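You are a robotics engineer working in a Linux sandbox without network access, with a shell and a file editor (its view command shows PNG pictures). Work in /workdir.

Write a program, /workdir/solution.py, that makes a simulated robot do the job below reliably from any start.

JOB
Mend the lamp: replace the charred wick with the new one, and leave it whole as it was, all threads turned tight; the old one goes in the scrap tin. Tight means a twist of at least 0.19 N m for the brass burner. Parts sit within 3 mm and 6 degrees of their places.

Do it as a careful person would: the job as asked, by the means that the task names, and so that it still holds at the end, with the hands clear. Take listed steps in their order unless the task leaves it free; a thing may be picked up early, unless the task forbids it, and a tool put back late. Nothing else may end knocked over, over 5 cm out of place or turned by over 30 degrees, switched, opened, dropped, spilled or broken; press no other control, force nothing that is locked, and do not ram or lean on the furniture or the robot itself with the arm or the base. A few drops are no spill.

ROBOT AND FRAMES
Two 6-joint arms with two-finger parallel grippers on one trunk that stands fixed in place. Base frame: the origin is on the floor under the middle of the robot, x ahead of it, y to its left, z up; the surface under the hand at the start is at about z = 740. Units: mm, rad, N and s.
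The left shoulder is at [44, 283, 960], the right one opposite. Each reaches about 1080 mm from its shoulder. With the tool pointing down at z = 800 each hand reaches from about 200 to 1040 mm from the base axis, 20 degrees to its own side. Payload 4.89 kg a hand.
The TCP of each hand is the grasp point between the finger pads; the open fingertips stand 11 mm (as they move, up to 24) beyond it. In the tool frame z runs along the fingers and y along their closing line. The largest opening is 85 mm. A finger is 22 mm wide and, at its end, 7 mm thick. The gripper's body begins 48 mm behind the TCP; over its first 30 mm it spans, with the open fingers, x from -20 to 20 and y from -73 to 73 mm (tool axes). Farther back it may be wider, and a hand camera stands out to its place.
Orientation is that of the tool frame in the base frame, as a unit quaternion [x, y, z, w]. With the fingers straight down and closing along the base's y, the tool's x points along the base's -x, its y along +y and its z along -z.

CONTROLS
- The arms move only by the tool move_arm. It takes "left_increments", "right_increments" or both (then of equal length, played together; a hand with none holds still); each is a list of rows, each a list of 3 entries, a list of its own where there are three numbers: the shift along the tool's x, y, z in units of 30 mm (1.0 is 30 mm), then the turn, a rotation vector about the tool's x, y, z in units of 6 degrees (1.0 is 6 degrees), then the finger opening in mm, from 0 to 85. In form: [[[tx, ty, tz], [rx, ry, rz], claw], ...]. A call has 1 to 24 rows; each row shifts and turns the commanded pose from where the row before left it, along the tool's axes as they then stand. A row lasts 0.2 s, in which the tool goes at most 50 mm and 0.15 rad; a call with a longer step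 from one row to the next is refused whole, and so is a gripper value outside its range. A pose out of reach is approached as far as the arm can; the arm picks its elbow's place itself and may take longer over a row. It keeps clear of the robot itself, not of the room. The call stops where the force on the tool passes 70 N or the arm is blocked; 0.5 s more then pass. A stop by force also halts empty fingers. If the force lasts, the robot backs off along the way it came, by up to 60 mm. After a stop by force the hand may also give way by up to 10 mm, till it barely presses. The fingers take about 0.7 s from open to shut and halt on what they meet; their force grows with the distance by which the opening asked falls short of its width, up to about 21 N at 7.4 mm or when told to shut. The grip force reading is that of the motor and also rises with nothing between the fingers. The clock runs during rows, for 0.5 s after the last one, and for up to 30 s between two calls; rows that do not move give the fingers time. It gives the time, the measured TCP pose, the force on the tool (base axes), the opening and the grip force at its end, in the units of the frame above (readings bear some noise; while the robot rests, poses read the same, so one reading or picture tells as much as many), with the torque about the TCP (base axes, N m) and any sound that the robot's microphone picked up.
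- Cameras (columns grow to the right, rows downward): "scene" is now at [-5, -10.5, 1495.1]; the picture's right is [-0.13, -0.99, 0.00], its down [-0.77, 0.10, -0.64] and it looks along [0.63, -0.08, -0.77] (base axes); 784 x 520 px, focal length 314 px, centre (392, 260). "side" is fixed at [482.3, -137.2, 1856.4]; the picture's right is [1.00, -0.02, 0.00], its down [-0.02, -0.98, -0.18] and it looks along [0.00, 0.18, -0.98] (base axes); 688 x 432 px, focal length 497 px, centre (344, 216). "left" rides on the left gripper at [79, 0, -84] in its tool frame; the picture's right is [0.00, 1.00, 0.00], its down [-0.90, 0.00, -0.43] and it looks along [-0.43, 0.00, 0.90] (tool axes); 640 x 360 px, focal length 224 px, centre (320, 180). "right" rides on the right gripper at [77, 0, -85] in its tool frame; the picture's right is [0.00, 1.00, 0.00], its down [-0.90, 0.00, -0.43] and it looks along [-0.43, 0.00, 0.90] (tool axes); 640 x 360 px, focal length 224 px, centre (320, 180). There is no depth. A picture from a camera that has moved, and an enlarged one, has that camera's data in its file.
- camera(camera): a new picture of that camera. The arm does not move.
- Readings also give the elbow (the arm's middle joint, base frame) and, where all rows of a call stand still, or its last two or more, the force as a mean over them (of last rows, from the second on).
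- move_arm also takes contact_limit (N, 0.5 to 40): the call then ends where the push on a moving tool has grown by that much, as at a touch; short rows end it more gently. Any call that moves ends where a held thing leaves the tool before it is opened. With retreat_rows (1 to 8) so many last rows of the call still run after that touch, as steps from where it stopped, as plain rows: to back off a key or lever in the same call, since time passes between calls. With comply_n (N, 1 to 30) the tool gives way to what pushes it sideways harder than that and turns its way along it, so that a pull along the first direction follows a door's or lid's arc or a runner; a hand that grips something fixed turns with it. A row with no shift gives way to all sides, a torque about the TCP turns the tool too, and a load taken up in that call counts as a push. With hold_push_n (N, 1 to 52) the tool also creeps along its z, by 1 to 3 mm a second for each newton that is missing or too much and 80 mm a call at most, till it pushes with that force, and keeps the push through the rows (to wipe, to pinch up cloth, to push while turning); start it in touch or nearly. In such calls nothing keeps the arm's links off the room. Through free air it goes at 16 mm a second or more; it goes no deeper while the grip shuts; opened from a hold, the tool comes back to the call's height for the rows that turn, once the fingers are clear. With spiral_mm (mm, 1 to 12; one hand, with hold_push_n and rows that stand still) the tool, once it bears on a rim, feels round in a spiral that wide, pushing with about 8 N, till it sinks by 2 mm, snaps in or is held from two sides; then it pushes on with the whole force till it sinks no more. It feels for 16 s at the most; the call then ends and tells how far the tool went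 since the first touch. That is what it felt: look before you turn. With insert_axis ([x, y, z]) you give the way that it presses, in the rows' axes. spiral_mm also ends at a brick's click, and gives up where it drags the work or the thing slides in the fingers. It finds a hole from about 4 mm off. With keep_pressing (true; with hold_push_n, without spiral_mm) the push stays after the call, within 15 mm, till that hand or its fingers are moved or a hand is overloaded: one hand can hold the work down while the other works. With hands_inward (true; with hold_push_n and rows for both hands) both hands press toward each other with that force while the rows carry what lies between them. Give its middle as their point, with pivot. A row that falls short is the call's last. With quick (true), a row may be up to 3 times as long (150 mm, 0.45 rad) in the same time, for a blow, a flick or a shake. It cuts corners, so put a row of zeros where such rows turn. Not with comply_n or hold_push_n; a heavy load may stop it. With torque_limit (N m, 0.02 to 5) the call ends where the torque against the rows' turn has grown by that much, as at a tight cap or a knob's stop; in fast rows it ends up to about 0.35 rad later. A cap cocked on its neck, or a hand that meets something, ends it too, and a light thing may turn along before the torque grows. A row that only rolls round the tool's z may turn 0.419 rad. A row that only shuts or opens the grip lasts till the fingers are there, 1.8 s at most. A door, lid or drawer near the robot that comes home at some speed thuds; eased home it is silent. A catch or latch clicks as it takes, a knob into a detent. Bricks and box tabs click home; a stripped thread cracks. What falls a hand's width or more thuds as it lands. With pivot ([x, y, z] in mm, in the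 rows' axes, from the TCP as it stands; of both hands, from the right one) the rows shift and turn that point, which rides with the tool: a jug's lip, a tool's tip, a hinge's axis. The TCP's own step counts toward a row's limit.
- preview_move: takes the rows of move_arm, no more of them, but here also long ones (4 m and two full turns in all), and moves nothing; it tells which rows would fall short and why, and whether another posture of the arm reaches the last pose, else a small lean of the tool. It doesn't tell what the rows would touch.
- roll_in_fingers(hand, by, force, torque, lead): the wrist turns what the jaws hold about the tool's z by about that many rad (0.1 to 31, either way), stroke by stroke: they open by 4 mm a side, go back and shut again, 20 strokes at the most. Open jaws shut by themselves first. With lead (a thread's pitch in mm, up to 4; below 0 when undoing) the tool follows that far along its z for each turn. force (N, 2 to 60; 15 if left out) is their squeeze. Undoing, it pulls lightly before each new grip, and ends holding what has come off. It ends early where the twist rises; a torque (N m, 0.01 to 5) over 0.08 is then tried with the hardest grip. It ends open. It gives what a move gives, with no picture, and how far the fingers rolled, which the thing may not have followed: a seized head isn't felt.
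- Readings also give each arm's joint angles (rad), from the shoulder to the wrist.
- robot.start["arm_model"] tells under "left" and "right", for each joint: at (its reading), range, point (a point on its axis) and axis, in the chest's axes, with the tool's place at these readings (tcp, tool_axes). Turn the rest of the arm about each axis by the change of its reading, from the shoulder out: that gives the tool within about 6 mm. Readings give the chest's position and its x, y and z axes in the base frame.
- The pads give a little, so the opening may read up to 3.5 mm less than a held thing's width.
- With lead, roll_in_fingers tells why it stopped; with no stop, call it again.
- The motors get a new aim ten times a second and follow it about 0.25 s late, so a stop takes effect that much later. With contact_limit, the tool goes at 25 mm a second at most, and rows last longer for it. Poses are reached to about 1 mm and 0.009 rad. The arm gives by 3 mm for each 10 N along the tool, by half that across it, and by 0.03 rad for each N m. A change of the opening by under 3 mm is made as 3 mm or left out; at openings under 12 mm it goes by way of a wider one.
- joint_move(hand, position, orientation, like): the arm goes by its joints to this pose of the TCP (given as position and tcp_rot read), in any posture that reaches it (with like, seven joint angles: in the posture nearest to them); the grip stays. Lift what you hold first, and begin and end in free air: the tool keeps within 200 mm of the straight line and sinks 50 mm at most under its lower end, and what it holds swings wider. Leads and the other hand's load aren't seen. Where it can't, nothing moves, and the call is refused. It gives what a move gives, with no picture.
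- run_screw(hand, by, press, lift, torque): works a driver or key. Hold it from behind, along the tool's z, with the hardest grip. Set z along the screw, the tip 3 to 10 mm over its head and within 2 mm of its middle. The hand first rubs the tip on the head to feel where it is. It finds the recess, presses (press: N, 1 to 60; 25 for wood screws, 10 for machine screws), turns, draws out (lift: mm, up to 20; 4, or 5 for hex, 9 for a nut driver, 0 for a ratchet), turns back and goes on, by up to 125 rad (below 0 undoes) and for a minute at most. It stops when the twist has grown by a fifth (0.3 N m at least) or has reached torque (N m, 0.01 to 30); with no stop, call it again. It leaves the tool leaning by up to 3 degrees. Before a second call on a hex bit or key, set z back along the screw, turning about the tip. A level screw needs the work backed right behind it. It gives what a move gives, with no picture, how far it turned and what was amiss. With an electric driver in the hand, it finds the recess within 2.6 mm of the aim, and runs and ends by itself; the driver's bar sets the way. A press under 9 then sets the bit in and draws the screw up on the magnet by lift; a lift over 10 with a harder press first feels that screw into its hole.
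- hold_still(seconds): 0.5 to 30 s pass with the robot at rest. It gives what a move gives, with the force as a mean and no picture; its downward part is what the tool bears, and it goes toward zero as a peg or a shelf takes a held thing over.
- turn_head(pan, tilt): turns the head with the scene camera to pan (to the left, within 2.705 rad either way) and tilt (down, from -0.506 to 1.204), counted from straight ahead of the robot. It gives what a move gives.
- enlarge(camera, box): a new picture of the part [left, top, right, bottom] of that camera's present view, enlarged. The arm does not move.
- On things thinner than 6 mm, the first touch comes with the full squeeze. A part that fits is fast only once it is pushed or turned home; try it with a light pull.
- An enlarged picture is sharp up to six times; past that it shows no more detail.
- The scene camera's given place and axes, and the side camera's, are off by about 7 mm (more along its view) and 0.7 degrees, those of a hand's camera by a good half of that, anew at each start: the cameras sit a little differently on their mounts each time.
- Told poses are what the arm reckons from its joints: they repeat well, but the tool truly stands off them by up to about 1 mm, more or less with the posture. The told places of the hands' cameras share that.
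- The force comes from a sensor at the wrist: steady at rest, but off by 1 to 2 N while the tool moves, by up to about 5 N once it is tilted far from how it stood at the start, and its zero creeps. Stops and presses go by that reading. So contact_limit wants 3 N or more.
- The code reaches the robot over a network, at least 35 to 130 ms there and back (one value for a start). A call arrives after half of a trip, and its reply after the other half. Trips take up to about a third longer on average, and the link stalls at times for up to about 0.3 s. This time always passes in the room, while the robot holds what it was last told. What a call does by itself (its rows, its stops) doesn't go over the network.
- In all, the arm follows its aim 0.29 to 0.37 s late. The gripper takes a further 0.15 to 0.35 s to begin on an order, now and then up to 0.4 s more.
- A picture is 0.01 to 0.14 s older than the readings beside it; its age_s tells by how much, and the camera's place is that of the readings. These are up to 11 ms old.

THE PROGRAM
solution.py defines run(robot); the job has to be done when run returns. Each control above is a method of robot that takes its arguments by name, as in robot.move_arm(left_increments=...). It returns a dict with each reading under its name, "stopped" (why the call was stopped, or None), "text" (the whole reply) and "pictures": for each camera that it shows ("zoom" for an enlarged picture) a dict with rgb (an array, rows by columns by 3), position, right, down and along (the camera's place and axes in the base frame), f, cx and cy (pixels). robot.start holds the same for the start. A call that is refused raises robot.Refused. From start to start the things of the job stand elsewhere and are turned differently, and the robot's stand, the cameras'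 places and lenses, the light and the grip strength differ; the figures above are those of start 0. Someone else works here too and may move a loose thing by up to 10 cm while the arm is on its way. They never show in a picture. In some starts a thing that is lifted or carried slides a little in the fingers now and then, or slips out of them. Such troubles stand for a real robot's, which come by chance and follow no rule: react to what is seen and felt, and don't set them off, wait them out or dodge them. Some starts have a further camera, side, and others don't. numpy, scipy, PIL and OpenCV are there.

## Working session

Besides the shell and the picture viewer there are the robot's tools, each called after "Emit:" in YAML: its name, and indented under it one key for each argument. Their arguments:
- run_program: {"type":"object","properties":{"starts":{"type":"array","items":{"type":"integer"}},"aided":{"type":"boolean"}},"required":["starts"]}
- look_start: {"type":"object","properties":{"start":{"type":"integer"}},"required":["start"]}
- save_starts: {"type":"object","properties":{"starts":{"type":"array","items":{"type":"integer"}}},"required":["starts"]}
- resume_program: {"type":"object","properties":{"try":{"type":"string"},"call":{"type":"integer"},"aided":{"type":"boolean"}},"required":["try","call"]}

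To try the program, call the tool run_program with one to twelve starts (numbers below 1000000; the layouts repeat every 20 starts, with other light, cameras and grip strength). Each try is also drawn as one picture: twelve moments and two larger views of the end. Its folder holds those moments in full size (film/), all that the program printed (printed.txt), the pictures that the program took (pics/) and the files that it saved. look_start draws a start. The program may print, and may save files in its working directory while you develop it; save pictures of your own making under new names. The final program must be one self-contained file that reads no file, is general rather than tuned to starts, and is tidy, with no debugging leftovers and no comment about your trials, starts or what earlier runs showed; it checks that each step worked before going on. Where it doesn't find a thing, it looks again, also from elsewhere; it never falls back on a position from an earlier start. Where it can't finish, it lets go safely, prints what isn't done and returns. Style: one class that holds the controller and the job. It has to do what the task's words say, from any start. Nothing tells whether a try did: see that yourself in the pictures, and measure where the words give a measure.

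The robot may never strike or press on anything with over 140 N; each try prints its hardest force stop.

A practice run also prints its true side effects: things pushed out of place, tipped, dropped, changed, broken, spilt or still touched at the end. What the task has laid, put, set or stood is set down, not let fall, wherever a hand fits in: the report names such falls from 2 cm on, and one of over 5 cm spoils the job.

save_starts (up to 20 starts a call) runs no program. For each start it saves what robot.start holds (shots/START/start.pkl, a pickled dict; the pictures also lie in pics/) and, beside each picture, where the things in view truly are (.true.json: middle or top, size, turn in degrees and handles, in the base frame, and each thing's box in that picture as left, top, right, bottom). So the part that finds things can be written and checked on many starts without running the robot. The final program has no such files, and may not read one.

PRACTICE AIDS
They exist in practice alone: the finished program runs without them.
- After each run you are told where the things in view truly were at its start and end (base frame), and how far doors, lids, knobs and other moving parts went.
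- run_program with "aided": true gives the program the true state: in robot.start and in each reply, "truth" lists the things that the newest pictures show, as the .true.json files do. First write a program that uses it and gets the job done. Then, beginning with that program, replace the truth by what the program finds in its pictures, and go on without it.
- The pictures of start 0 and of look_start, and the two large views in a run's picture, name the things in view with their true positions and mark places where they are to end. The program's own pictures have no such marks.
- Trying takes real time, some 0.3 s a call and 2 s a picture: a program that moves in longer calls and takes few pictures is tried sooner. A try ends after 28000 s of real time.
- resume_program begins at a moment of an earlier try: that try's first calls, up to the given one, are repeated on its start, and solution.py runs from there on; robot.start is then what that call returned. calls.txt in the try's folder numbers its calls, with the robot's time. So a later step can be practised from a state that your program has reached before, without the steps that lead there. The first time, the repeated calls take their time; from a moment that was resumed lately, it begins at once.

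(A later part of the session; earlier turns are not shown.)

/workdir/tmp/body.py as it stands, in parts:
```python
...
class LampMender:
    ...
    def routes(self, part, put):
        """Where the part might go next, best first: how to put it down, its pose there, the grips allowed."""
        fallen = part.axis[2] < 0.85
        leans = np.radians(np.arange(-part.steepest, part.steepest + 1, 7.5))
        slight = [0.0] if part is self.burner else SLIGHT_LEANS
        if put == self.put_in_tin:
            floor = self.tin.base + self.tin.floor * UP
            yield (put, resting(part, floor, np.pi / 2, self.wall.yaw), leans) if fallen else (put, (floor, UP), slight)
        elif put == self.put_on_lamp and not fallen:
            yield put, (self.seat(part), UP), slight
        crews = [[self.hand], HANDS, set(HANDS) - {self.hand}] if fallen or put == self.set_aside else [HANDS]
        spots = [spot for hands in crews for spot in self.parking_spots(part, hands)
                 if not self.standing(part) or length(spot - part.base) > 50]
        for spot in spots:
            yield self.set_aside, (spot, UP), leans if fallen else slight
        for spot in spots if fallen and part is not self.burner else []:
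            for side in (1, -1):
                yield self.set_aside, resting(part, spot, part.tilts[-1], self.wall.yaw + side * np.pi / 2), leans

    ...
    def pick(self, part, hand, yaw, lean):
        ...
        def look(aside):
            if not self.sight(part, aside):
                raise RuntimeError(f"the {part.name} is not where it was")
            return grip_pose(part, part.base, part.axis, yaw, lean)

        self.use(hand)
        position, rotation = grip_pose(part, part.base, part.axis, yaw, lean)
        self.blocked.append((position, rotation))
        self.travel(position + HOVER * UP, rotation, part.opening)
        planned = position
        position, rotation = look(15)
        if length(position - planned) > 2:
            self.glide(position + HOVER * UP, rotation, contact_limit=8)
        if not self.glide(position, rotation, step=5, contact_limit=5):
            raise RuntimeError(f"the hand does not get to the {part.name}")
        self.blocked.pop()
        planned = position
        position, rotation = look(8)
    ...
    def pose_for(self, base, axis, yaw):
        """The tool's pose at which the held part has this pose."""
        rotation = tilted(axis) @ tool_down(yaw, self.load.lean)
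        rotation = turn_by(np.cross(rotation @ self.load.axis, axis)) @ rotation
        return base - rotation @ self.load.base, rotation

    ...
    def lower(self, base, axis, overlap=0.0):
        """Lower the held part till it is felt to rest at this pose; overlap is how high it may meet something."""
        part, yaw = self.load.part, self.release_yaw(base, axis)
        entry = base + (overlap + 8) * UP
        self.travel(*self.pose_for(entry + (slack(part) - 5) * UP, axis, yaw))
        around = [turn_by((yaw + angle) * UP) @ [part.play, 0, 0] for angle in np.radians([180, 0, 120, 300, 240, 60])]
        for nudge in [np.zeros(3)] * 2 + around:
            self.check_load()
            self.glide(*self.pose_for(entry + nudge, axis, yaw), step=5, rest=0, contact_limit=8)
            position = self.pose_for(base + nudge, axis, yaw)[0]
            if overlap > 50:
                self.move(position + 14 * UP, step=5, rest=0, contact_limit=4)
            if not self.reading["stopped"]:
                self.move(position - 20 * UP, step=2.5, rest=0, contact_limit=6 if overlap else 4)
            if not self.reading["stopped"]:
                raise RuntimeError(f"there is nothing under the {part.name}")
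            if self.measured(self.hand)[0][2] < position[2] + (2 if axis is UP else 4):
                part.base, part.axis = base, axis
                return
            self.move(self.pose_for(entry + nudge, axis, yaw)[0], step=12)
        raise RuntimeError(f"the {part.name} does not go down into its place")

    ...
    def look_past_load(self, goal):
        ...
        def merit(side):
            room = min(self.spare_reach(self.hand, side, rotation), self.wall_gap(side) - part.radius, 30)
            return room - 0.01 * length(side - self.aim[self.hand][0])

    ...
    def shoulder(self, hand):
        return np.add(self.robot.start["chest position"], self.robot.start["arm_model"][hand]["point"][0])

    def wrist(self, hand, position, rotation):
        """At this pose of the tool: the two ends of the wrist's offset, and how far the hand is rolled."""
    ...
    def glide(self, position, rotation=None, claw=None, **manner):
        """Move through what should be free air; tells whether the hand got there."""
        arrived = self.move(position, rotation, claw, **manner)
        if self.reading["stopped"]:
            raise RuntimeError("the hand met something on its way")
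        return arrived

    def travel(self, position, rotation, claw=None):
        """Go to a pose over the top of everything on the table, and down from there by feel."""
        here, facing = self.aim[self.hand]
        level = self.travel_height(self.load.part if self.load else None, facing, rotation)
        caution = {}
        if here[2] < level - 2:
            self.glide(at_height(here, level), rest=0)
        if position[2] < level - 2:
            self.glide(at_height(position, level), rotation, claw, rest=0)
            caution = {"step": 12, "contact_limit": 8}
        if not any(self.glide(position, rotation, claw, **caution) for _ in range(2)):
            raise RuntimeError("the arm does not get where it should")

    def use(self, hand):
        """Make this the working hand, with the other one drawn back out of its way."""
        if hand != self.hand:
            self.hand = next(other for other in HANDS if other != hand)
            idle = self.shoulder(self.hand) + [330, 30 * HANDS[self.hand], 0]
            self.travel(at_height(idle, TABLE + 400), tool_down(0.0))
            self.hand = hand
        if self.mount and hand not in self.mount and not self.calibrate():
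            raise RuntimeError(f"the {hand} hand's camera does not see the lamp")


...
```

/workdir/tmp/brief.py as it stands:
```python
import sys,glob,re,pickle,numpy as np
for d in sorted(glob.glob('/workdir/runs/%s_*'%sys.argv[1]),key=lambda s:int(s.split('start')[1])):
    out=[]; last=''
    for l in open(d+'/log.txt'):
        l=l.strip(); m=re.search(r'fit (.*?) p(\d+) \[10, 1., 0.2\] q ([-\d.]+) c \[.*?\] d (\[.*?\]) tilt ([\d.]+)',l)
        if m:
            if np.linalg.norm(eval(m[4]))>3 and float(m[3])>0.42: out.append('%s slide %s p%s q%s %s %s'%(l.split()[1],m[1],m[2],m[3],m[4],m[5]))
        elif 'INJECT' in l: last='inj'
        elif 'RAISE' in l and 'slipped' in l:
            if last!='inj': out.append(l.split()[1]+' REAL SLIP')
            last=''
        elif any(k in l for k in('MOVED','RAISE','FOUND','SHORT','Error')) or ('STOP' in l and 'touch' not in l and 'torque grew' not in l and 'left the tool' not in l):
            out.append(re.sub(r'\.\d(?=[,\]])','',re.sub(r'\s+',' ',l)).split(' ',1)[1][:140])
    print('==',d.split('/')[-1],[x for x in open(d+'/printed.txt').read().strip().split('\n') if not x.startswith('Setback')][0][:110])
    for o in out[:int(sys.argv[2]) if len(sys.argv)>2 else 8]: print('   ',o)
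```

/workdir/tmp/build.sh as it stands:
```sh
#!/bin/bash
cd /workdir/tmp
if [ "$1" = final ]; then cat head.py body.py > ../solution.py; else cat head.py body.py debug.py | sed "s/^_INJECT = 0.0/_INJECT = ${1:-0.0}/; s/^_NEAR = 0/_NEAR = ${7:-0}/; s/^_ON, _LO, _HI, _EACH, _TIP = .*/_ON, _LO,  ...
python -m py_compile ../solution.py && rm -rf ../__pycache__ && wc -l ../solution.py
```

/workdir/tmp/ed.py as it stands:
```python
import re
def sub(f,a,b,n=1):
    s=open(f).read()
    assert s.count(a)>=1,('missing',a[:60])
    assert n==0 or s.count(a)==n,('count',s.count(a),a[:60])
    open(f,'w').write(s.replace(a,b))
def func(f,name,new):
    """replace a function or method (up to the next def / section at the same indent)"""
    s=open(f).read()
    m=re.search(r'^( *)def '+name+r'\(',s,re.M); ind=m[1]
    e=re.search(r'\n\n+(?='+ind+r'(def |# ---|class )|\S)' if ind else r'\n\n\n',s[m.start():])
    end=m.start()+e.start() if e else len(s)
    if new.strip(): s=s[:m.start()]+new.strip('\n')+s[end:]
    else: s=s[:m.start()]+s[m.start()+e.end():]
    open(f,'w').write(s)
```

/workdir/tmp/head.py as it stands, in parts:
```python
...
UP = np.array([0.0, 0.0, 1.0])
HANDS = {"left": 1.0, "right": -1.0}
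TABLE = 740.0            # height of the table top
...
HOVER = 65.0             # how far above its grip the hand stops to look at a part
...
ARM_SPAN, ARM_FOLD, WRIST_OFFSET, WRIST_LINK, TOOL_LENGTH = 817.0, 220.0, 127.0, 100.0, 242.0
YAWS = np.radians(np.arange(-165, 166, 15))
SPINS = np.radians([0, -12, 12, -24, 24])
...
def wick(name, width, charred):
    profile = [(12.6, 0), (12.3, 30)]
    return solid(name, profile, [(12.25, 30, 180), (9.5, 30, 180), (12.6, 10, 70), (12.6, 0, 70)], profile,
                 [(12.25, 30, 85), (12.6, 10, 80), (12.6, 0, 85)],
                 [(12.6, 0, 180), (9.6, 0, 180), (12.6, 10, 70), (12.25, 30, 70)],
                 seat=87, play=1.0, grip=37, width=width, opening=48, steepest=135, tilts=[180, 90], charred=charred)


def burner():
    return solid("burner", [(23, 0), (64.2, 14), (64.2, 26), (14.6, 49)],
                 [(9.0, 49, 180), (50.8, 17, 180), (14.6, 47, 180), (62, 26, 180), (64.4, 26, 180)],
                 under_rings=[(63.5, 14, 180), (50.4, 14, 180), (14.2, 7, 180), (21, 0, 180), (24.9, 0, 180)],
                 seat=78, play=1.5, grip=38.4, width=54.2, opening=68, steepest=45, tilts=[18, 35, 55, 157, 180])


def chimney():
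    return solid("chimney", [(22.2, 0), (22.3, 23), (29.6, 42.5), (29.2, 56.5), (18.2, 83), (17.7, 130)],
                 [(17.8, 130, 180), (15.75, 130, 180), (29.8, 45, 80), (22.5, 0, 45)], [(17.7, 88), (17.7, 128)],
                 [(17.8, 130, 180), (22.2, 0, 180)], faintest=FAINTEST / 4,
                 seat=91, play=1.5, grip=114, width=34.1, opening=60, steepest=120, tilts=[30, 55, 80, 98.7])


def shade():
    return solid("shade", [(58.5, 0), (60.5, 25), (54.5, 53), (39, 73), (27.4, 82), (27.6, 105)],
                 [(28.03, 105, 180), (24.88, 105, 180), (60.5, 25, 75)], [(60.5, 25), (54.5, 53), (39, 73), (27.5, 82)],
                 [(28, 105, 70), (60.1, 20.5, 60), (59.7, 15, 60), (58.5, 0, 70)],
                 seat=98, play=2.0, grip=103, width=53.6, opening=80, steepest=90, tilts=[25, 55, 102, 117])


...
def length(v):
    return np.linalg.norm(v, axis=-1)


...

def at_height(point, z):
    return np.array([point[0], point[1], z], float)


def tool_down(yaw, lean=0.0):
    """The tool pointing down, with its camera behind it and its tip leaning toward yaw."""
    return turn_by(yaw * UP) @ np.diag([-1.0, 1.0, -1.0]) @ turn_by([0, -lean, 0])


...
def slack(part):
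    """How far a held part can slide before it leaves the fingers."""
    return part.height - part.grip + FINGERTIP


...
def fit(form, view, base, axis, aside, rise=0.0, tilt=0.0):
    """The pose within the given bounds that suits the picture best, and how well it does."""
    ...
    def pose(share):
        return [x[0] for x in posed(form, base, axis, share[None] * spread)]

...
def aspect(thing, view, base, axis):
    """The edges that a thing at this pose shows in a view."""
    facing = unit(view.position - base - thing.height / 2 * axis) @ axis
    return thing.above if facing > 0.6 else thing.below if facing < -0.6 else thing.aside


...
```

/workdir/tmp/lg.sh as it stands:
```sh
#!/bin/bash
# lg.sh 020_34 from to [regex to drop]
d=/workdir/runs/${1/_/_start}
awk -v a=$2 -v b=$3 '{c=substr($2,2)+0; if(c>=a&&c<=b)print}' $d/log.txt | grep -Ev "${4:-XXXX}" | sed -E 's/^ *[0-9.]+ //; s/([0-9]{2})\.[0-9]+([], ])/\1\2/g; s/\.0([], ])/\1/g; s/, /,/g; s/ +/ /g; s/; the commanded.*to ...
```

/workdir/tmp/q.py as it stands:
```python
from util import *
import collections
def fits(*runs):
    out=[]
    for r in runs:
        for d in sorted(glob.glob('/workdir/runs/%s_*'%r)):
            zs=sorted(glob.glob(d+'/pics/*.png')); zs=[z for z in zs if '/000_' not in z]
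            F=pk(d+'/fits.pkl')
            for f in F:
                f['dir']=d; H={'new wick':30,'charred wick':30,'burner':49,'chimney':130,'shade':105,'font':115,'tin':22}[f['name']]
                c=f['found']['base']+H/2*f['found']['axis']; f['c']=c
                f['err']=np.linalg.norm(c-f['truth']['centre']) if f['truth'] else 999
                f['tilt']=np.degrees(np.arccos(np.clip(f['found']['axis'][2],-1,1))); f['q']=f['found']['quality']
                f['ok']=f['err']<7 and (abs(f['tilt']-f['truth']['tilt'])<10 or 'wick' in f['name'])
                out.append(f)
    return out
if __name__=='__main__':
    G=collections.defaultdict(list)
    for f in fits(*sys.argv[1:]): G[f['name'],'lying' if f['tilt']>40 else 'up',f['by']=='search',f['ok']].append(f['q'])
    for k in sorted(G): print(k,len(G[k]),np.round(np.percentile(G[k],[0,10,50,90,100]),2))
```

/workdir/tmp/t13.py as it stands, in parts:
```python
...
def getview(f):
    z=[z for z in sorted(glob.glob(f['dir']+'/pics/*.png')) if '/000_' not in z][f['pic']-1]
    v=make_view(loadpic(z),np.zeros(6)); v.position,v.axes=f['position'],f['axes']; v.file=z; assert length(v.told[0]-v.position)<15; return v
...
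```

```bash
cd /workdir/tmp && cat > t27.py <<'EOF'
from t13 import *
P={'chimney':chimney(),'shade':shade(),'burner':burner(),'new wick':wick('new wick',25,False),'charred wick':wick('charred wick',24,True)}
R=collections.defaultdict(list)
for f in fits('032'):
    if f['by']!='check_load': continue
    if '129' in f['dir'] and f['pic']==57 or f['pic']%3==0:
        v=getview(f); p=P[f['name']]
        r=[fit(aspect(p,v,f['base'],f['axis']),v,f['base']-s*UP,f['axis'],10,10,0.2) for s in np.arange(0,slack(p),15)]
        d=[(round(x.quality,2),round((x.base-f['base'])[2])) for x in r]
        if '129' in f['dir'] and f['pic']==57: print(d)
        R[f['name']].append(d)
for k,v in R.items(): print(k,*[' '.join('%.2f/%d'%x for x in d) for d in v[:12]],sep=' | ')
EOF
python t27.py
```

```text
[(np.float64(0.56), -10), (np.float64(0.54), -13), (np.float64(0.69), -30)]
burner | 0.66/-1 0.47/-5 0.26/-18 | 0.29/11 0.16/-8 0.20/-21 | 0.24/11 0.15/-5 0.14/-19 | 0.61/-1 0.47/-4 0.25/-18 | 0.59/0 0.33/-5 0.23/-19 | 0.63/-1 0.47/-5 0.26/-18 | 0.63/-6 0.63/-6 0.26/-19 | 0.64/0 0.42/-5 0.24/-20 | 0.61/0 0.35/-5 0.22/-22 | 0.21/10 0.15/-5 0.14/-19
charred wick | 0.60/0 0.44/-7 | 0.29/8 0.23/-9 | 0.62/-3 0.62/-3 | 0.48/-3 0.48/-4 | 0.28/5 0.22/-10
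chimney | 0.73/0 0.54/-4 0.42/-24 | 0.69/0 0.53/-4 0.28/-35 | 0.67/0 0.50/-4 0.34/-33 | 0.65/-1 0.50/-4 0.29/-27 | 0.67/0 0.51/-4 0.26/-38 | 0.56/-10 0.54/-13 0.69/-30 | 0.74/-9 0.74/-9 0.52/-20 | 0.66/0 0.59/-15 0.55/-20 | 0.75/1 0.61/-5 0.26/-38 | 0.77/1 0.54/-5 0.32/-36 | 0.77/0 0.57/-4 0.38/-24 | 0.63/0 0.46/-4 0.23/-40
shade | 0.49/0 0.38/-5 | 0.28/11 0.22/-11 | 0.48/0 0.42/-5 | 0.25/11 0.21/-14 | 0.31/10 0.18/-12 | 0.32/12 0.22/-4 | 0.27/11 0.20/-15 | 0.52/0 0.41/-4 | 0.33/11 0.24/-10 | 0.27/10 0.26/-9 | 0.30/11 0.25/-8 | 0.27/11 0.24/-9
new wick | 0.58/0 0.43/-5 | 0.52/0 0.39/-6 | 0.39/13 0.33/-6 | 0.39/13 0.31/-11 | 0.55/0 0.49/-2 | 0.54/0 0.42/-5 | 0.54/1 0.44/-4 | 0.60/0 0.45/-6
```

```bash
cd /workdir/tmp && ./build.sh 0.0
```

```text
1526 ../solution.py
```

Emit:
run_program:
  starts: [136,137,138,139,140,141,142,143,144,145,146,147]

```text
start 136: the program ran to its end; ended at 378 s after 217 calls; force stops 0; side effects: none; picture: runs/033_start136/film.png
truly, at the start (base frame, mm): oil lamp font middle [765.0, -78.0, 797.0], turned -39.0 degrees; wick middle [708.0, 194.0, 755.0], turned -130.0 degrees; glass chimney middle [765.0, -78.0, 896.0], turned -39.0 degrees; milk glass shade middle [765.0, -78.0, 890.0], turned -39.0 degrees; brass burner middle [765.0, -78.0, 842.0], turned -39.0 degrees; scrap tin top [711.0, -249.0, 744.0], turned -85.0 degrees
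truly, at the end (base frame, mm): oil lamp font middle [765.0, -80.0, 797.0], turned -37.0 degrees; wick middle [766.0, -80.0, 842.0], turned -128.0 degrees; glass chimney middle [765.0, -80.0, 896.0], turned -39.0 degrees; milk glass shade middle [766.0, -79.0, 891.0], turned -38.0 degrees; brass burner middle [765.0, -80.0, 843.0], turned 49.0 degrees; charred wick middle [712.0, -249.0, 759.0], turned -39.0 degrees; scrap tin top [711.0, -249.0, 744.0], turned -85.0 degrees; scrap tin middle [711.0, -249.0, 751.0], turned -85.0 degrees; tree leaflet middle [1026.0, -219.0, 873.0], turned 90.0 degrees
The lamp is mended.
real 655 s, cpu 27 s, robot 378 s, pics 65, calls 217

start 137: the program ran to its end; ended at 391 s after 220 calls; force stops 0; side effects: none; picture: runs/033_start137/film.png
truly, at the start (base frame, mm): oil lamp font middle [797.0, 239.0, 797.0], turned -79.0 degrees; wick middle [720.0, 344.0, 755.0], turned -41.0 degrees; glass chimney middle [797.0, 239.0, 896.0], turned -79.0 degrees; milk glass shade middle [797.0, 239.0, 890.0], turned -79.0 degrees; brass burner middle [797.0, 239.0, 842.0], turned -79.0 degrees; scrap tin top [807.0, -150.0, 744.0], turned -102.0 degrees; scrap tin middle [807.0, -150.0, 751.0], turned -102.0 degrees
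truly, at the end (base frame, mm): oil lamp font middle [798.0, 239.0, 797.0], turned -78.0 degrees; wick middle [797.0, 239.0, 842.0], turned -40.0 degrees; glass chimney middle [798.0, 240.0, 896.0], turned -79.0 degrees; milk glass shade middle [798.0, 239.0, 891.0], turned -79.0 degrees; brass burner middle [798.0, 239.0, 843.0], turned 14.0 degrees; charred wick middle [805.0, -149.0, 759.0], turned -78.0 degrees; scrap tin top [807.0, -150.0, 744.0], turned -102.0 degrees; lamp leaflet middle [1016.0, 315.0, 873.0], turned -90.0 degrees
The lamp is mended.
real 719 s, cpu 28 s, robot 390 s, pics 69, calls 220

start 138: the program ran to its end; ended at 397 s after 218 calls; force stops 0; side effects: none; picture: runs/033_start138/film.png
truly, at the start (base frame, mm): oil lamp font middle [575.0, 106.0, 797.0], turned -14.0 degrees; wick middle [390.0, 113.0, 755.0], turned 31.0 degrees; glass chimney middle [575.0, 106.0, 896.0], turned -14.0 degrees; milk glass shade middle [575.0, 106.0, 890.0], turned -14.0 degrees; brass burner middle [575.0, 106.0, 842.0], turned -14.0 degrees; scrap tin top [759.0, -154.0, 744.0], turned -6.0 degrees; lamp leaflet middle [718.0, 377.0, 873.0], turned -45.0 degrees; scrap tin middle [759.0, -154.0, 751.0], turned -6.0 degrees; gold star middle [866.0, 583.0, 780.0], turned 135.0 degrees
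truly, at the end (base frame, mm): oil lamp font middle [577.0, 106.0, 797.0], turned -15.0 degrees; wick middle [577.0, 106.0, 842.0], turned 27.0 degrees; glass chimney middle [578.0, 105.0, 896.0], turned -14.0 degrees; milk glass shade middle [578.0, 106.0, 891.0], turned -14.0 degrees; brass burner middle [577.0, 106.0, 843.0], turned 78.0 degrees; charred wick middle [760.0, -155.0, 759.0], turned -14.0 degrees; scrap tin top [759.0, -154.0, 744.0], turned -6.0 degrees; lamp leaflet middle [718.0, 377.0, 873.0], turned -45.0 degrees
The lamp is mended.
real 674 s, cpu 28 s, robot 397 s, pics 67, calls 218

start 139: the program ran to its end; ended at 387 s after 215 calls; force stops 0; side effects: none; picture: runs/033_start139/film.png
truly, at the start (base frame, mm): oil lamp font middle [705.0, -60.0, 797.0], turned -107.0 degrees; wick middle [624.0, 234.0, 755.0], turned -95.0 degrees; glass chimney middle [705.0, -60.0, 896.0], turned -107.0 degrees; milk glass shade middle [705.0, -60.0, 890.0], turned -107.0 degrees; brass burner middle [705.0, -60.0, 842.0], turned -107.0 degrees; scrap tin top [657.0, -275.0, 744.0], turned -84.0 degrees; scrap tin middle [657.0, -275.0, 751.0], turned -84.0 degrees; brass stem middle [595.0, -480.0, 762.0], turned -90.0 degrees; ruby bead middle [595.0, -547.0, 754.0], turned -90.0 degrees; scrolled arm middle [733.0, -507.0, 781.0], turned 0.0 degrees
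truly, at the end (base frame, mm): oil lamp font middle [703.0, -60.0, 797.0], turned -104.0 degrees; wick middle [703.0, -60.0, 842.0], turned -96.0 degrees; glass chimney middle [703.0, -60.0, 896.0], turned -112.0 degrees; milk glass shade middle [703.0, -60.0, 891.0], turned -107.0 degrees; brass burner middle [703.0, -60.0, 843.0], turned -10.0 degrees; charred wick middle [657.0, -276.0, 759.0], turned -108.0 degrees; scrap tin top [657.0, -275.0, 744.0], turned -84.0 degrees; tree leaflet middle [976.0, -169.0, 873.0], turned 90.0 degrees; scrap tin middle [657.0, -275.0, 751.0], turned -84.0 degrees
The lamp is mended.
real 675 s, cpu 27 s, robot 387 s, pics 65, calls 215

start 140: the program ran to its end; ended at 473 s after 270 calls; force stops 0; side effects: none; picture: runs/033_start140/film.png
truly, at the start (base frame, mm): oil lamp font middle [538.0, -63.0, 797.0], turned -9.0 degrees; wick middle [459.0, 134.0, 755.0], turned -170.0 degrees; glass chimney middle [538.0, -63.0, 896.0], turned -9.0 degrees; milk glass shade middle [538.0, -63.0, 890.0], turned -9.0 degrees; brass burner middle [538.0, -63.0, 842.0], turned -9.0 degrees; scrap tin top [676.0, -242.0, 744.0], turned -119.0 degrees; scrolled arm middle [633.0, -557.0, 781.0], turned 0.0 degrees; scrolled arm middle [633.0, -599.0, 781.0], turned 0.0 degrees; brass stem middle [495.0, -530.0, 762.0], turned -90.0 degrees; scrolled arm middle [633.0, -641.0, 781.0], turned 0.0 degrees; slotted rail middle [627.0, -620.0, 757.0], turned -90.0 degrees; scrap tin middle [676.0, -242.0, 751.0], turned -119.0 degrees; scrolled arm middle [633.0, -683.0, 781.0], turned 0.0 degrees; ruby bead middle [495.0, -597.0, 754.0], turned -90.0 degrees; candelabra leaflet middle [874.0, -651.0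, 873.0], turned -90.0 degrees; tree leaflet middle [876.0, -219.0, 873.0], turned 90.0 degrees
truly, at the end (base frame, mm): oil lamp font middle [540.0, -63.0, 797.0], turned -9.0 degrees; wick middle [540.0, -63.0, 842.0], turned -169.0 degrees; glass chimney middle [540.0, -62.0, 896.0], turned -11.0 degrees; milk glass shade middle [541.0, -65.0, 891.0], turned -10.0 degrees; brass burner middle [540.0, -63.0, 843.0], turned 78.0 degrees; charred wick middle [674.0, -241.0, 759.0], turned -10.0 degrees; scrap tin top [676.0, -242.0, 744.0], turned -119.0 degrees; scrap tin middle [676.0, -242.0, 751.0], turned -119.0 degrees
Setback: the burner slipped out of the fingers.
The lamp is mended.
real 825 s, cpu 51 s, robot 473 s, pics 85, calls 270

start 141: the program ran to its end; ended at 388 s after 220 calls; force stops 0; side effects: none; picture: runs/033_start141/film.png
truly, at the start (base frame, mm): oil lamp font middle [754.0, 270.0, 797.0], turned -81.0 degrees; wick middle [866.0, 409.0, 755.0], turned 35.0 degrees; glass chimney middle [754.0, 270.0, 896.0], turned -81.0 degrees; milk glass shade middle [754.0, 270.0, 890.0], turned -81.0 degrees; brass burner middle [754.0, 270.0, 842.0], turned -81.0 degrees; scrap tin top [727.0, 39.0, 744.0], turned 169.0 degrees; scrap tin middle [727.0, 39.0, 751.0], turned 169.0 degrees
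truly, at the end (base frame, mm): oil lamp font middle [755.0, 270.0, 797.0], turned -79.0 degrees; wick middle [755.0, 270.0, 842.0], turned 34.0 degrees; glass chimney middle [756.0, 270.0, 896.0], turned -80.0 degrees; milk glass shade middle [756.0, 270.0, 891.0], turned -80.0 degrees; brass burner middle [755.0, 270.0, 843.0], turned 18.0 degrees; charred wick middle [726.0, 38.0, 759.0], turned -33.0 degrees; scrap tin top [727.0, 39.0, 744.0], turned 169.0 degrees; lamp leaflet middle [1024.0, 359.0, 873.0], turned -90.0 degrees; scrap tin middle [727.0, 39.0, 751.0], turned 169.0 degrees
The lamp is mended.
real 695 s, cpu 28 s, robot 388 s, pics 69, calls 220

start 142: the program ran to its end; ended at 424 s after 242 calls; force stops 0; side effects: none; picture: runs/033_start142/film.png
truly, at the start (base frame, mm): oil lamp font middle [685.0, 79.0, 797.0], turned -36.0 degrees; wick middle [484.0, 110.0, 755.0], turned 130.0 degrees; glass chimney middle [685.0, 79.0, 896.0], turned -36.0 degrees; milk glass shade middle [685.0, 79.0, 890.0], turned -36.0 degrees; brass burner middle [685.0, 79.0, 842.0], turned -36.0 degrees; scrap tin top [853.0, -109.0, 744.0], turned -22.0 degrees; lamp leaflet middle [718.0, 377.0, 873.0], turned -45.0 degrees
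truly, at the end (base frame, mm): oil lamp font middle [685.0, 80.0, 797.0], turned -36.0 degrees; wick middle [686.0, 80.0, 842.0], turned 110.0 degrees; glass chimney middle [685.0, 80.0, 896.0], turned -36.0 degrees; milk glass shade middle [436.0, 273.0, 792.0], turned -31.0 degrees; brass burner middle [685.0, 80.0, 843.0], turned 57.0 degrees; charred wick middle [854.0, -108.0, 759.0], turned -35.0 degrees; scrap tin top [853.0, -109.0, 744.0], turned -22.0 degrees; lamp leaflet middle [718.0, 377.0, 873.0], turned -45.0 degrees
Setback: the shade slipped out of the fingers.
Setback: the arm does not get where it should.
Setback: the arm does not get where it should.
Stopped: the arm does not get where it should. Not done: the shade is not fitted.
real 723 s, cpu 46 s, robot 424 s, pics 76, calls 242

start 143: the program ran to its end; ended at 396 s after 220 calls; force stops 0; side effects: none; picture: runs/033_start143/film.png
truly, at the start (base frame, mm): oil lamp font middle [659.0, 200.0, 797.0], turned -103.0 degrees; wick middle [619.0, 341.0, 755.0], turned -64.0 degrees; glass chimney middle [659.0, 200.0, 896.0], turned -103.0 degrees; milk glass shade middle [659.0, 200.0, 890.0], turned -103.0 degrees; brass burner middle [659.0, 200.0, 842.0], turned -103.0 degrees; scrap tin top [630.0, -193.0, 744.0], turned -77.0 degrees; scrap tin middle [630.0, -193.0, 751.0], turned -77.0 degrees
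truly, at the end (base frame, mm): oil lamp font middle [658.0, 201.0, 797.0], turned -102.0 degrees; wick middle [659.0, 201.0, 842.0], turned -66.0 degrees; glass chimney middle [658.0, 200.0, 896.0], turned -103.0 degrees; milk glass shade middle [659.0, 202.0, 891.0], turned -105.0 degrees; brass burner middle [658.0, 201.0, 843.0], turned -10.0 degrees; charred wick middle [629.0, -194.0, 759.0], turned -102.0 degrees; scrap tin top [630.0, -193.0, 744.0], turned -77.0 degrees; lamp leaflet middle [974.0, 309.0, 873.0], turned -90.0 degrees; brass stem middle [595.0, -430.0, 762.0], turned -90.0 degrees; ruby bead middle [595.0, -497.0, 754.0], turned -90.0 degrees
The lamp is mended.
real 729 s, cpu 29 s, robot 396 s, pics 69, calls 220

start 144: the program ran to its end; ended at 389 s after 222 calls; force stops 0; side effects: none; picture: runs/033_start144/film.png
truly, at the start (base frame, mm): oil lamp font middle [804.0, 82.0, 797.0], turned -45.0 degrees; wick middle [601.0, -14.0, 755.0], turned -121.0 degrees; glass chimney middle [804.0, 82.0, 896.0], turned -45.0 degrees; milk glass shade middle [804.0, 82.0, 890.0], turned -45.0 degrees; brass burner middle [804.0, 82.0, 842.0], turned -45.0 degrees; scrap tin top [729.0, -89.0, 744.0], turned 13.0 degrees; scrap tin middle [729.0, -89.0, 751.0], turned 13.0 degrees
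truly, at the end (base frame, mm): oil lamp font middle [803.0, 83.0, 797.0], turned -44.0 degrees; wick middle [802.0, 82.0, 842.0], turned -120.0 degrees; glass chimney middle [802.0, 83.0, 896.0], turned -44.0 degrees; milk glass shade middle [803.0, 82.0, 891.0], turned -45.0 degrees; brass burner middle [803.0, 83.0, 843.0], turned 49.0 degrees; charred wick middle [728.0, -90.0, 759.0], turned -44.0 degrees; scrap tin top [729.0, -89.0, 744.0], turned 13.0 degrees; lamp leaflet middle [1024.0, 209.0, 873.0], turned -90.0 degrees; scrap tin middle [729.0, -89.0, 751.0], turned 13.0 degrees
The lamp is mended.
real 688 s, cpu 27 s, robot 389 s, pics 68, calls 222

start 145: the program ran to its end; ended at 412 s after 233 calls; force stops 0; side effects: none; picture: runs/033_start145/film.png
truly, at the start (base frame, mm): oil lamp font middle [655.0, 243.0, 797.0], turned -135.0 degrees; wick middle [739.0, 355.0, 755.0], turned -106.0 degrees; glass chimney middle [655.0, 243.0, 896.0], turned -135.0 degrees; milk glass shade middle [655.0, 243.0, 890.0], turned -135.0 degrees; brass burner middle [655.0, 243.0, 842.0], turned -135.0 degrees; scrap tin top [703.0, -97.0, 744.0], turned -108.0 degrees; scrap tin middle [703.0, -97.0, 751.0], turned -108.0 degrees
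truly, at the end (base frame, mm): oil lamp font middle [654.0, 243.0, 797.0], turned -136.0 degrees; wick middle [654.0, 243.0, 842.0], turned -110.0 degrees; glass chimney middle [654.0, 243.0, 896.0], turned -136.0 degrees; milk glass shade middle [655.0, 243.0, 891.0], turned -136.0 degrees; brass burner middle [654.0, 243.0, 843.0], turned -22.0 degrees; charred wick middle [702.0, -96.0, 759.0], turned -135.0 degrees; scrap tin top [703.0, -97.0, 744.0], turned -108.0 degrees; lamp leaflet middle [958.0, 311.0, 873.0], turned -90.0 degrees; brass stem middle [595.0, -430.0, 762.0], turned -90.0 degrees; ruby bead middle [595.0, -497.0, 754.0], turned -90.0 degrees
Setback: the burner slipped out of the fingers.
The lamp is mended.
real 726 s, cpu 43 s, robot 412 s, pics 75, calls 233

start 146: the program ran to its end; ended at 397 s after 218 calls; force stops 0; side effects: none; picture: runs/033_start146/film.png
truly, at the start (base frame, mm): oil lamp font middle [576.0, 54.0, 797.0], turned -112.0 degrees; wick middle [685.0, 230.0, 755.0], turned -82.0 degrees; glass chimney middle [576.0, 54.0, 896.0], turned -112.0 degrees; milk glass shade middle [576.0, 54.0, 890.0], turned -112.0 degrees; brass burner middle [576.0, 54.0, 842.0], turned -112.0 degrees; scrap tin top [550.0, -133.0, 744.0], turned -39.0 degrees; scrap tin middle [550.0, -133.0, 751.0], turned -39.0 degrees
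truly, at the end (base frame, mm): oil lamp font middle [575.0, 54.0, 797.0], turned -112.0 degrees; wick middle [575.0, 54.0, 842.0], turned -81.0 degrees; glass chimney middle [576.0, 54.0, 896.0], turned -113.0 degrees; milk glass shade middle [576.0, 54.0, 891.0], turned -110.0 degrees; brass burner middle [575.0, 54.0, 843.0], turned -18.0 degrees; charred wick middle [549.0, -133.0, 759.0], turned -97.0 degrees; scrap tin top [550.0, -133.0, 744.0], turned -39.0 degrees; scrap tin middle [550.0, -133.0, 751.0], turned -39.0 degrees; lamp leaflet middle [874.0, 159.0, 873.0], turned -90.0 degrees; brass stem middle [495.0, -580.0, 762.0], turned -90.0 degrees; ruby bead middle [495.0, -647.0, 754.0], turned -90.0 degrees
The lamp is mended.
real 669 s, cpu 27 s, robot 397 s, pics 67, calls 218

start 147: the program ran to its end; ended at 401 s after 220 calls; force stops 0; side effects: none; picture: runs/033_start147/film.png
truly, at the start (base frame, mm): oil lamp font middle [828.0, 86.0, 797.0], turned -40.0 degrees; wick middle [656.0, -28.0, 755.0], turned 109.0 degrees; glass chimney middle [828.0, 86.0, 896.0], turned -40.0 degrees; milk glass shade middle [828.0, 86.0, 890.0], turned -40.0 degrees; brass burner middle [828.0, 86.0, 842.0], turned -40.0 degrees; scrap tin top [877.0, -103.0, 744.0], turned -138.0 degrees
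truly, at the end (base frame, mm): oil lamp font middle [828.0, 84.0, 797.0], turned -38.0 degrees; wick middle [828.0, 84.0, 842.0], turned 111.0 degrees; glass chimney middle [828.0, 84.0, 896.0], turned -40.0 degrees; milk glass shade middle [828.0, 85.0, 891.0], turned -24.0 degrees; brass burner middle [828.0, 84.0, 843.0], turned 57.0 degrees; charred wick middle [875.0, -102.0, 759.0], turned -38.0 degrees; scrap tin top [877.0, -103.0, 744.0], turned -138.0 degrees; lamp leaflet middle [930.0, 306.0, 873.0], turned -45.0 degrees; scrap tin middle [877.0, -103.0, 751.0], turned -138.0 degrees
The lamp is mended.
real 714 s, cpu 26 s, robot 401 s, pics 69, calls 220
```

```bash
cd /workdir/tmp && n=$(grep "RAISE" ../runs/033_start142/log.txt | head -1 | awk '{print substr($2,2)}'); ./lg.sh 033_142 $((n-8)) 999 "> check_load|search p" | cut -c1-200; python brief.py 033 6 | cut -c1-150 | grep -E "==|SLIP|FOUND|RAISE|SHORT" | grep -B1 -A0 "^  " | grep -v "^--" | head -30
```

```text
c211 fit chimney let_go p65 [6,6,0.12] q 0.59 c [686,80,895] d [2.6,0.2,-0.3] tilt 1.37
c211 > bring shade put_on_lamp
c211 < plan shade [[685,79,838],[0,0,1]] = ['right',0.79,0]
c211 > pick shade right 0.79 0.0
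c214 fit shade sight p66 [15] q 0.81 c [440,265,792] d [0.34,0.55,0] tilt 0.0
c216 fit shade sight p67 [8] q 0.47 c [440,265,792] d [-0.07,0.15,0] tilt 0.0
c217 < grip 0 = 52.5
c218 fit shade sight p68 [8] q 0.48 c [439,266,792] d [-1.1,0.9,0] tilt 0.0
c219 STOP row 6 (right hand): the held thing left the tool; the commanded pose is now the measured one [439,265,909] F [0.2,-0.5,-0.2] Tz -0.03 w 38.5
c219 RAISE the shade slipped out of the fingers
c219 > recover shade
c220 < grip 80 = 79.9
c220 > locate shade
c225 SHORT [421,347,1029] for [420,354,1030] [0.97,0.98,0,0.39,1.37,1.57,0.97]
c226 SHORT [421,347,1030] for [420,354,1030] [0.97,0.99,0,0.38,1.37,1.57,0.97]
c226 RAISE the arm does not get where it should
c226 > recover shade
c227 < grip 80 = 79.9
c227 > locate shade
c231 SHORT [421,347,1029] for [420,353,1030] [0.97,0.98,0,0.41,1.38,1.57,0.97]
c232 SHORT [421,347,1030] for [420,353,1030] [0.97,0.98,0,0.41,1.39,1.57,0.97]
c232 RAISE the arm does not get where it should
c232 > recover shade
c233 < grip 80 = 79.9
c233 > locate shade
c237 SHORT [422,347,1030] for [420,353,1030] [0.97,0.99,0,0.38,1.36,1.57,0.97]
c238 SHORT [422,347,1029] for [420,353,1030] [0.97,0.99,0,0.38,1.37,1.57,0.97]
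c238 RAISE the arm does not get where it should
c240 T {}
c240 > withdraw
== 033_start140 The lamp is mended.
    c145 REAL SLIP
    c152 FOUND burner [659, 115, 764] axis [0, 0, 1] truth None None stack 1
== 033_start142 Stopped: the arm does not get where it should. Not done: the shade is not fitted.
    c219 REAL SLIP
    c225 SHORT [421, 347, 1029] for [420, 354, 1030] [0.97, 0.98, 0, 0.39, 1.37, 1.57, 0.97]
    c226 SHORT [421, 347, 1030] for [420, 354, 1030] [0.97, 0.99, 0, 0.38, 1.37, 1.57, 0.97]
    c226 RAISE the arm does not get where it should
    c231 SHORT [421, 347, 1029] for [420, 353, 1030] [0.97, 0.98, 0, 0.41, 1.38, 1.57, 0.97]
    c232 SHORT [421, 347, 1030] for [420, 353, 1030] [0.97, 0.98, 0, 0.41, 1.39, 1.57, 0.97]
== 033_start145 The lamp is mended.
    c87 REAL SLIP
    c94 FOUND burner [750, 82, 764] axis [0, 0, 1] truth None None stack 1
```

```bash
cd /workdir/tmp && python - <<'EOF'
from ed import *
sub('head.py','''YAWS = np.radians''','''HANDS_APART = 180.0      # how near the working hand may come to the idle one
YAWS = np.radians''')
sub('head.py','''def at_height(point, z):''','''def other_hand(hand):
    return next(other for other in HANDS if other != hand)


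def at_height(point, z):''')
func('body.py','spare_reach','''    def idle_place(self, hand):
        return at_height(self.shoulder(hand) + [330, 30 * HANDS[hand], 0], TABLE + 400)

    def spare_reach(self, hand, position, rotation):
        """How much further the arm could stretch, fold or near the idle hand; below 0 if it can't take the pose."""
        _, forearm_end, roll = self.wrist(hand, position, rotation)
        span = length(forearm_end - self.shoulder(hand))
        apart = length((position - self.idle_place(other_hand(hand)))[:2])
        return min(ARM_SPAN - span, span - ARM_FOLD, apart - HANDS_APART) if abs(roll) < 2.8 else -1.0
''')
sub('body.py','''            self.hand = next(other for other in HANDS if other != hand)
            idle = self.shoulder(self.hand) + [330, 30 * HANDS[self.hand], 0]
            self.travel(at_height(idle, TABLE + 400), tool_down(0.0))
''','''            self.hand = other_hand(hand)
            self.travel(self.idle_place(self.hand), tool_down(0.0))
''')
sub('body.py','''        """Go to a pose over the top of everything on the table, and down from there by feel."""''',
'''        """Go over the top of everything on the table and down to a pose by feel; tells whether the hand got there."""''')
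sub('body.py','''        if not any(self.glide(position, rotation, claw, **caution) for _ in range(2)):
            raise RuntimeError("the arm does not get where it should")
''','''        return any(self.glide(position, rotation, claw, **caution) for _ in range(2))
''')
sub('body.py','''        self.travel(position + HOVER * UP, rotation, part.opening)
''','''        if not self.travel(position + HOVER * UP, rotation, part.opening):
            raise RuntimeError(f"the hand does not get over the {part.name}")
''')
sub('body.py','''        self.travel(*self.pose_for(entry + (slack(part) - 5) * UP, axis, yaw))
''','''        if not self.travel(*self.pose_for(entry + (slack(part) - 5) * UP, axis, yaw)):
            raise RuntimeError(f"the {part.name} does not get over its place")
''')
sub('body.py','''        crews = [[self.hand], HANDS, set(HANDS) - {self.hand}] if''','''        crews = [[self.hand], HANDS, [other_hand(self.hand)]] if''')
EOF
grep -n "self.travel(" body.py | cut -c1-150; grep -h SHORT ../runs/0[123]*/log.txt | wc -l;  grep SHORT ../runs/0[23]*/log.txt | grep -v start142 | sed -E 's/.*runs.//; s/log.txt: *[0-9.]+//; s/\.[0-9]([],])/\1/g; s/ +/ /g' | cut -c1-150 | tail -12
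```

```text
232:        if not self.travel(position + HOVER * UP, rotation, part.opening):
291:        if not self.travel(*self.pose_for(entry + (slack(part) - 5) * UP, axis, yaw)):
328:        self.travel(*self.pose_for(base + 125 * UP, axis, self.release_yaw(base, axis)))
364:        self.travel(self.within_reach(max(sides, key=merit), rotation), rotation)
502:                self.travel(self.within_reach(place + 320 * UP, tool_down(0.0)), tool_down(0.0))
508:                self.travel(np.array([500.0 + 120 * attempt, side * 150, TABLE + 390]), tool_down(0.0))
520:            self.travel(self.within_reach(at_height(top, level) + offset, tool_down(yaw)), tool_down(yaw))
532:        self.travel(self.within_reach(position, facing), facing)
841:            self.travel(self.idle_place(self.hand), tool_down(0.0))
21
020_start34/ c168 SHORT [601, 31, 982] for [600, 31, 988] [0.42, 0.44, 0, 1.44, 1.88, 1.57, 0.42]
020_start34/ c171 SHORT [603, 407, 860] for [600, 407, 856] [-0.23, 0.32, 0, 1.98, 2, 1.57, -0.23]
020_start34/ c176 SHORT [588, 361, 858] for [589, 360, 862] [-0, 0.31, 0, 1.99, 2.24, 1.46, -0]
022_start37/ c107 SHORT [825, 455, 882] for [824, 455, 867] [-0.22, 0.75, 0, 1.21, 1.97, 1.57, -0.21]
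022_start37/ c108 SHORT [826, 455, 983] for [825, 455, 999] [-0.22, 0.68, 0, 1.05, 1.74, 1.57, -0.21]
022_start37/ c111 SHORT [617, -9, 881] for [616, -8, 867] [0.47, 0.61, 0, 1.45, 2.08, 1.57, 0.47]
022_start37/ c112 SHORT [617, -8, 984] for [617, -9, 999] [0.46, 0.52, 0, 1.31, 1.83, 1.57, 0.47]
022_start37/ c115 SHORT [617, -105, 880] for [616, -104, 867] [0.58, 0.75, 0, 1.21, 1.97, 1.58, 0.59]
022_start38/ c214 SHORT [578, 106, 856] for [578, 106, 856] [0.32, 0.45, 0, 1, 2.25, 1.57, 1]
025_start42/ c438 SHORT [705, 58, 1054] for [705, 59, 1086] [0.42, 1.12, 0, 0.03, 0.93, 1.41, -0.38]
025_start42/ c441 SHORT [703, 57, 1061] for [705, 58, 1086] [0.42, 1, 0, 0.04, 0.93, 1.41, -0.38]
027_start113/ c146 SHORT [386, -447, 1138] for [389, -449, 1140] [-0.51, -0.47, 0, 1.94, 1.47, 1.57, -0]
```

```bash
cd /workdir/tmp && ./build.sh 0.35 "" 20 220 1 0 0
```

```text
1535 ../solution.py
```

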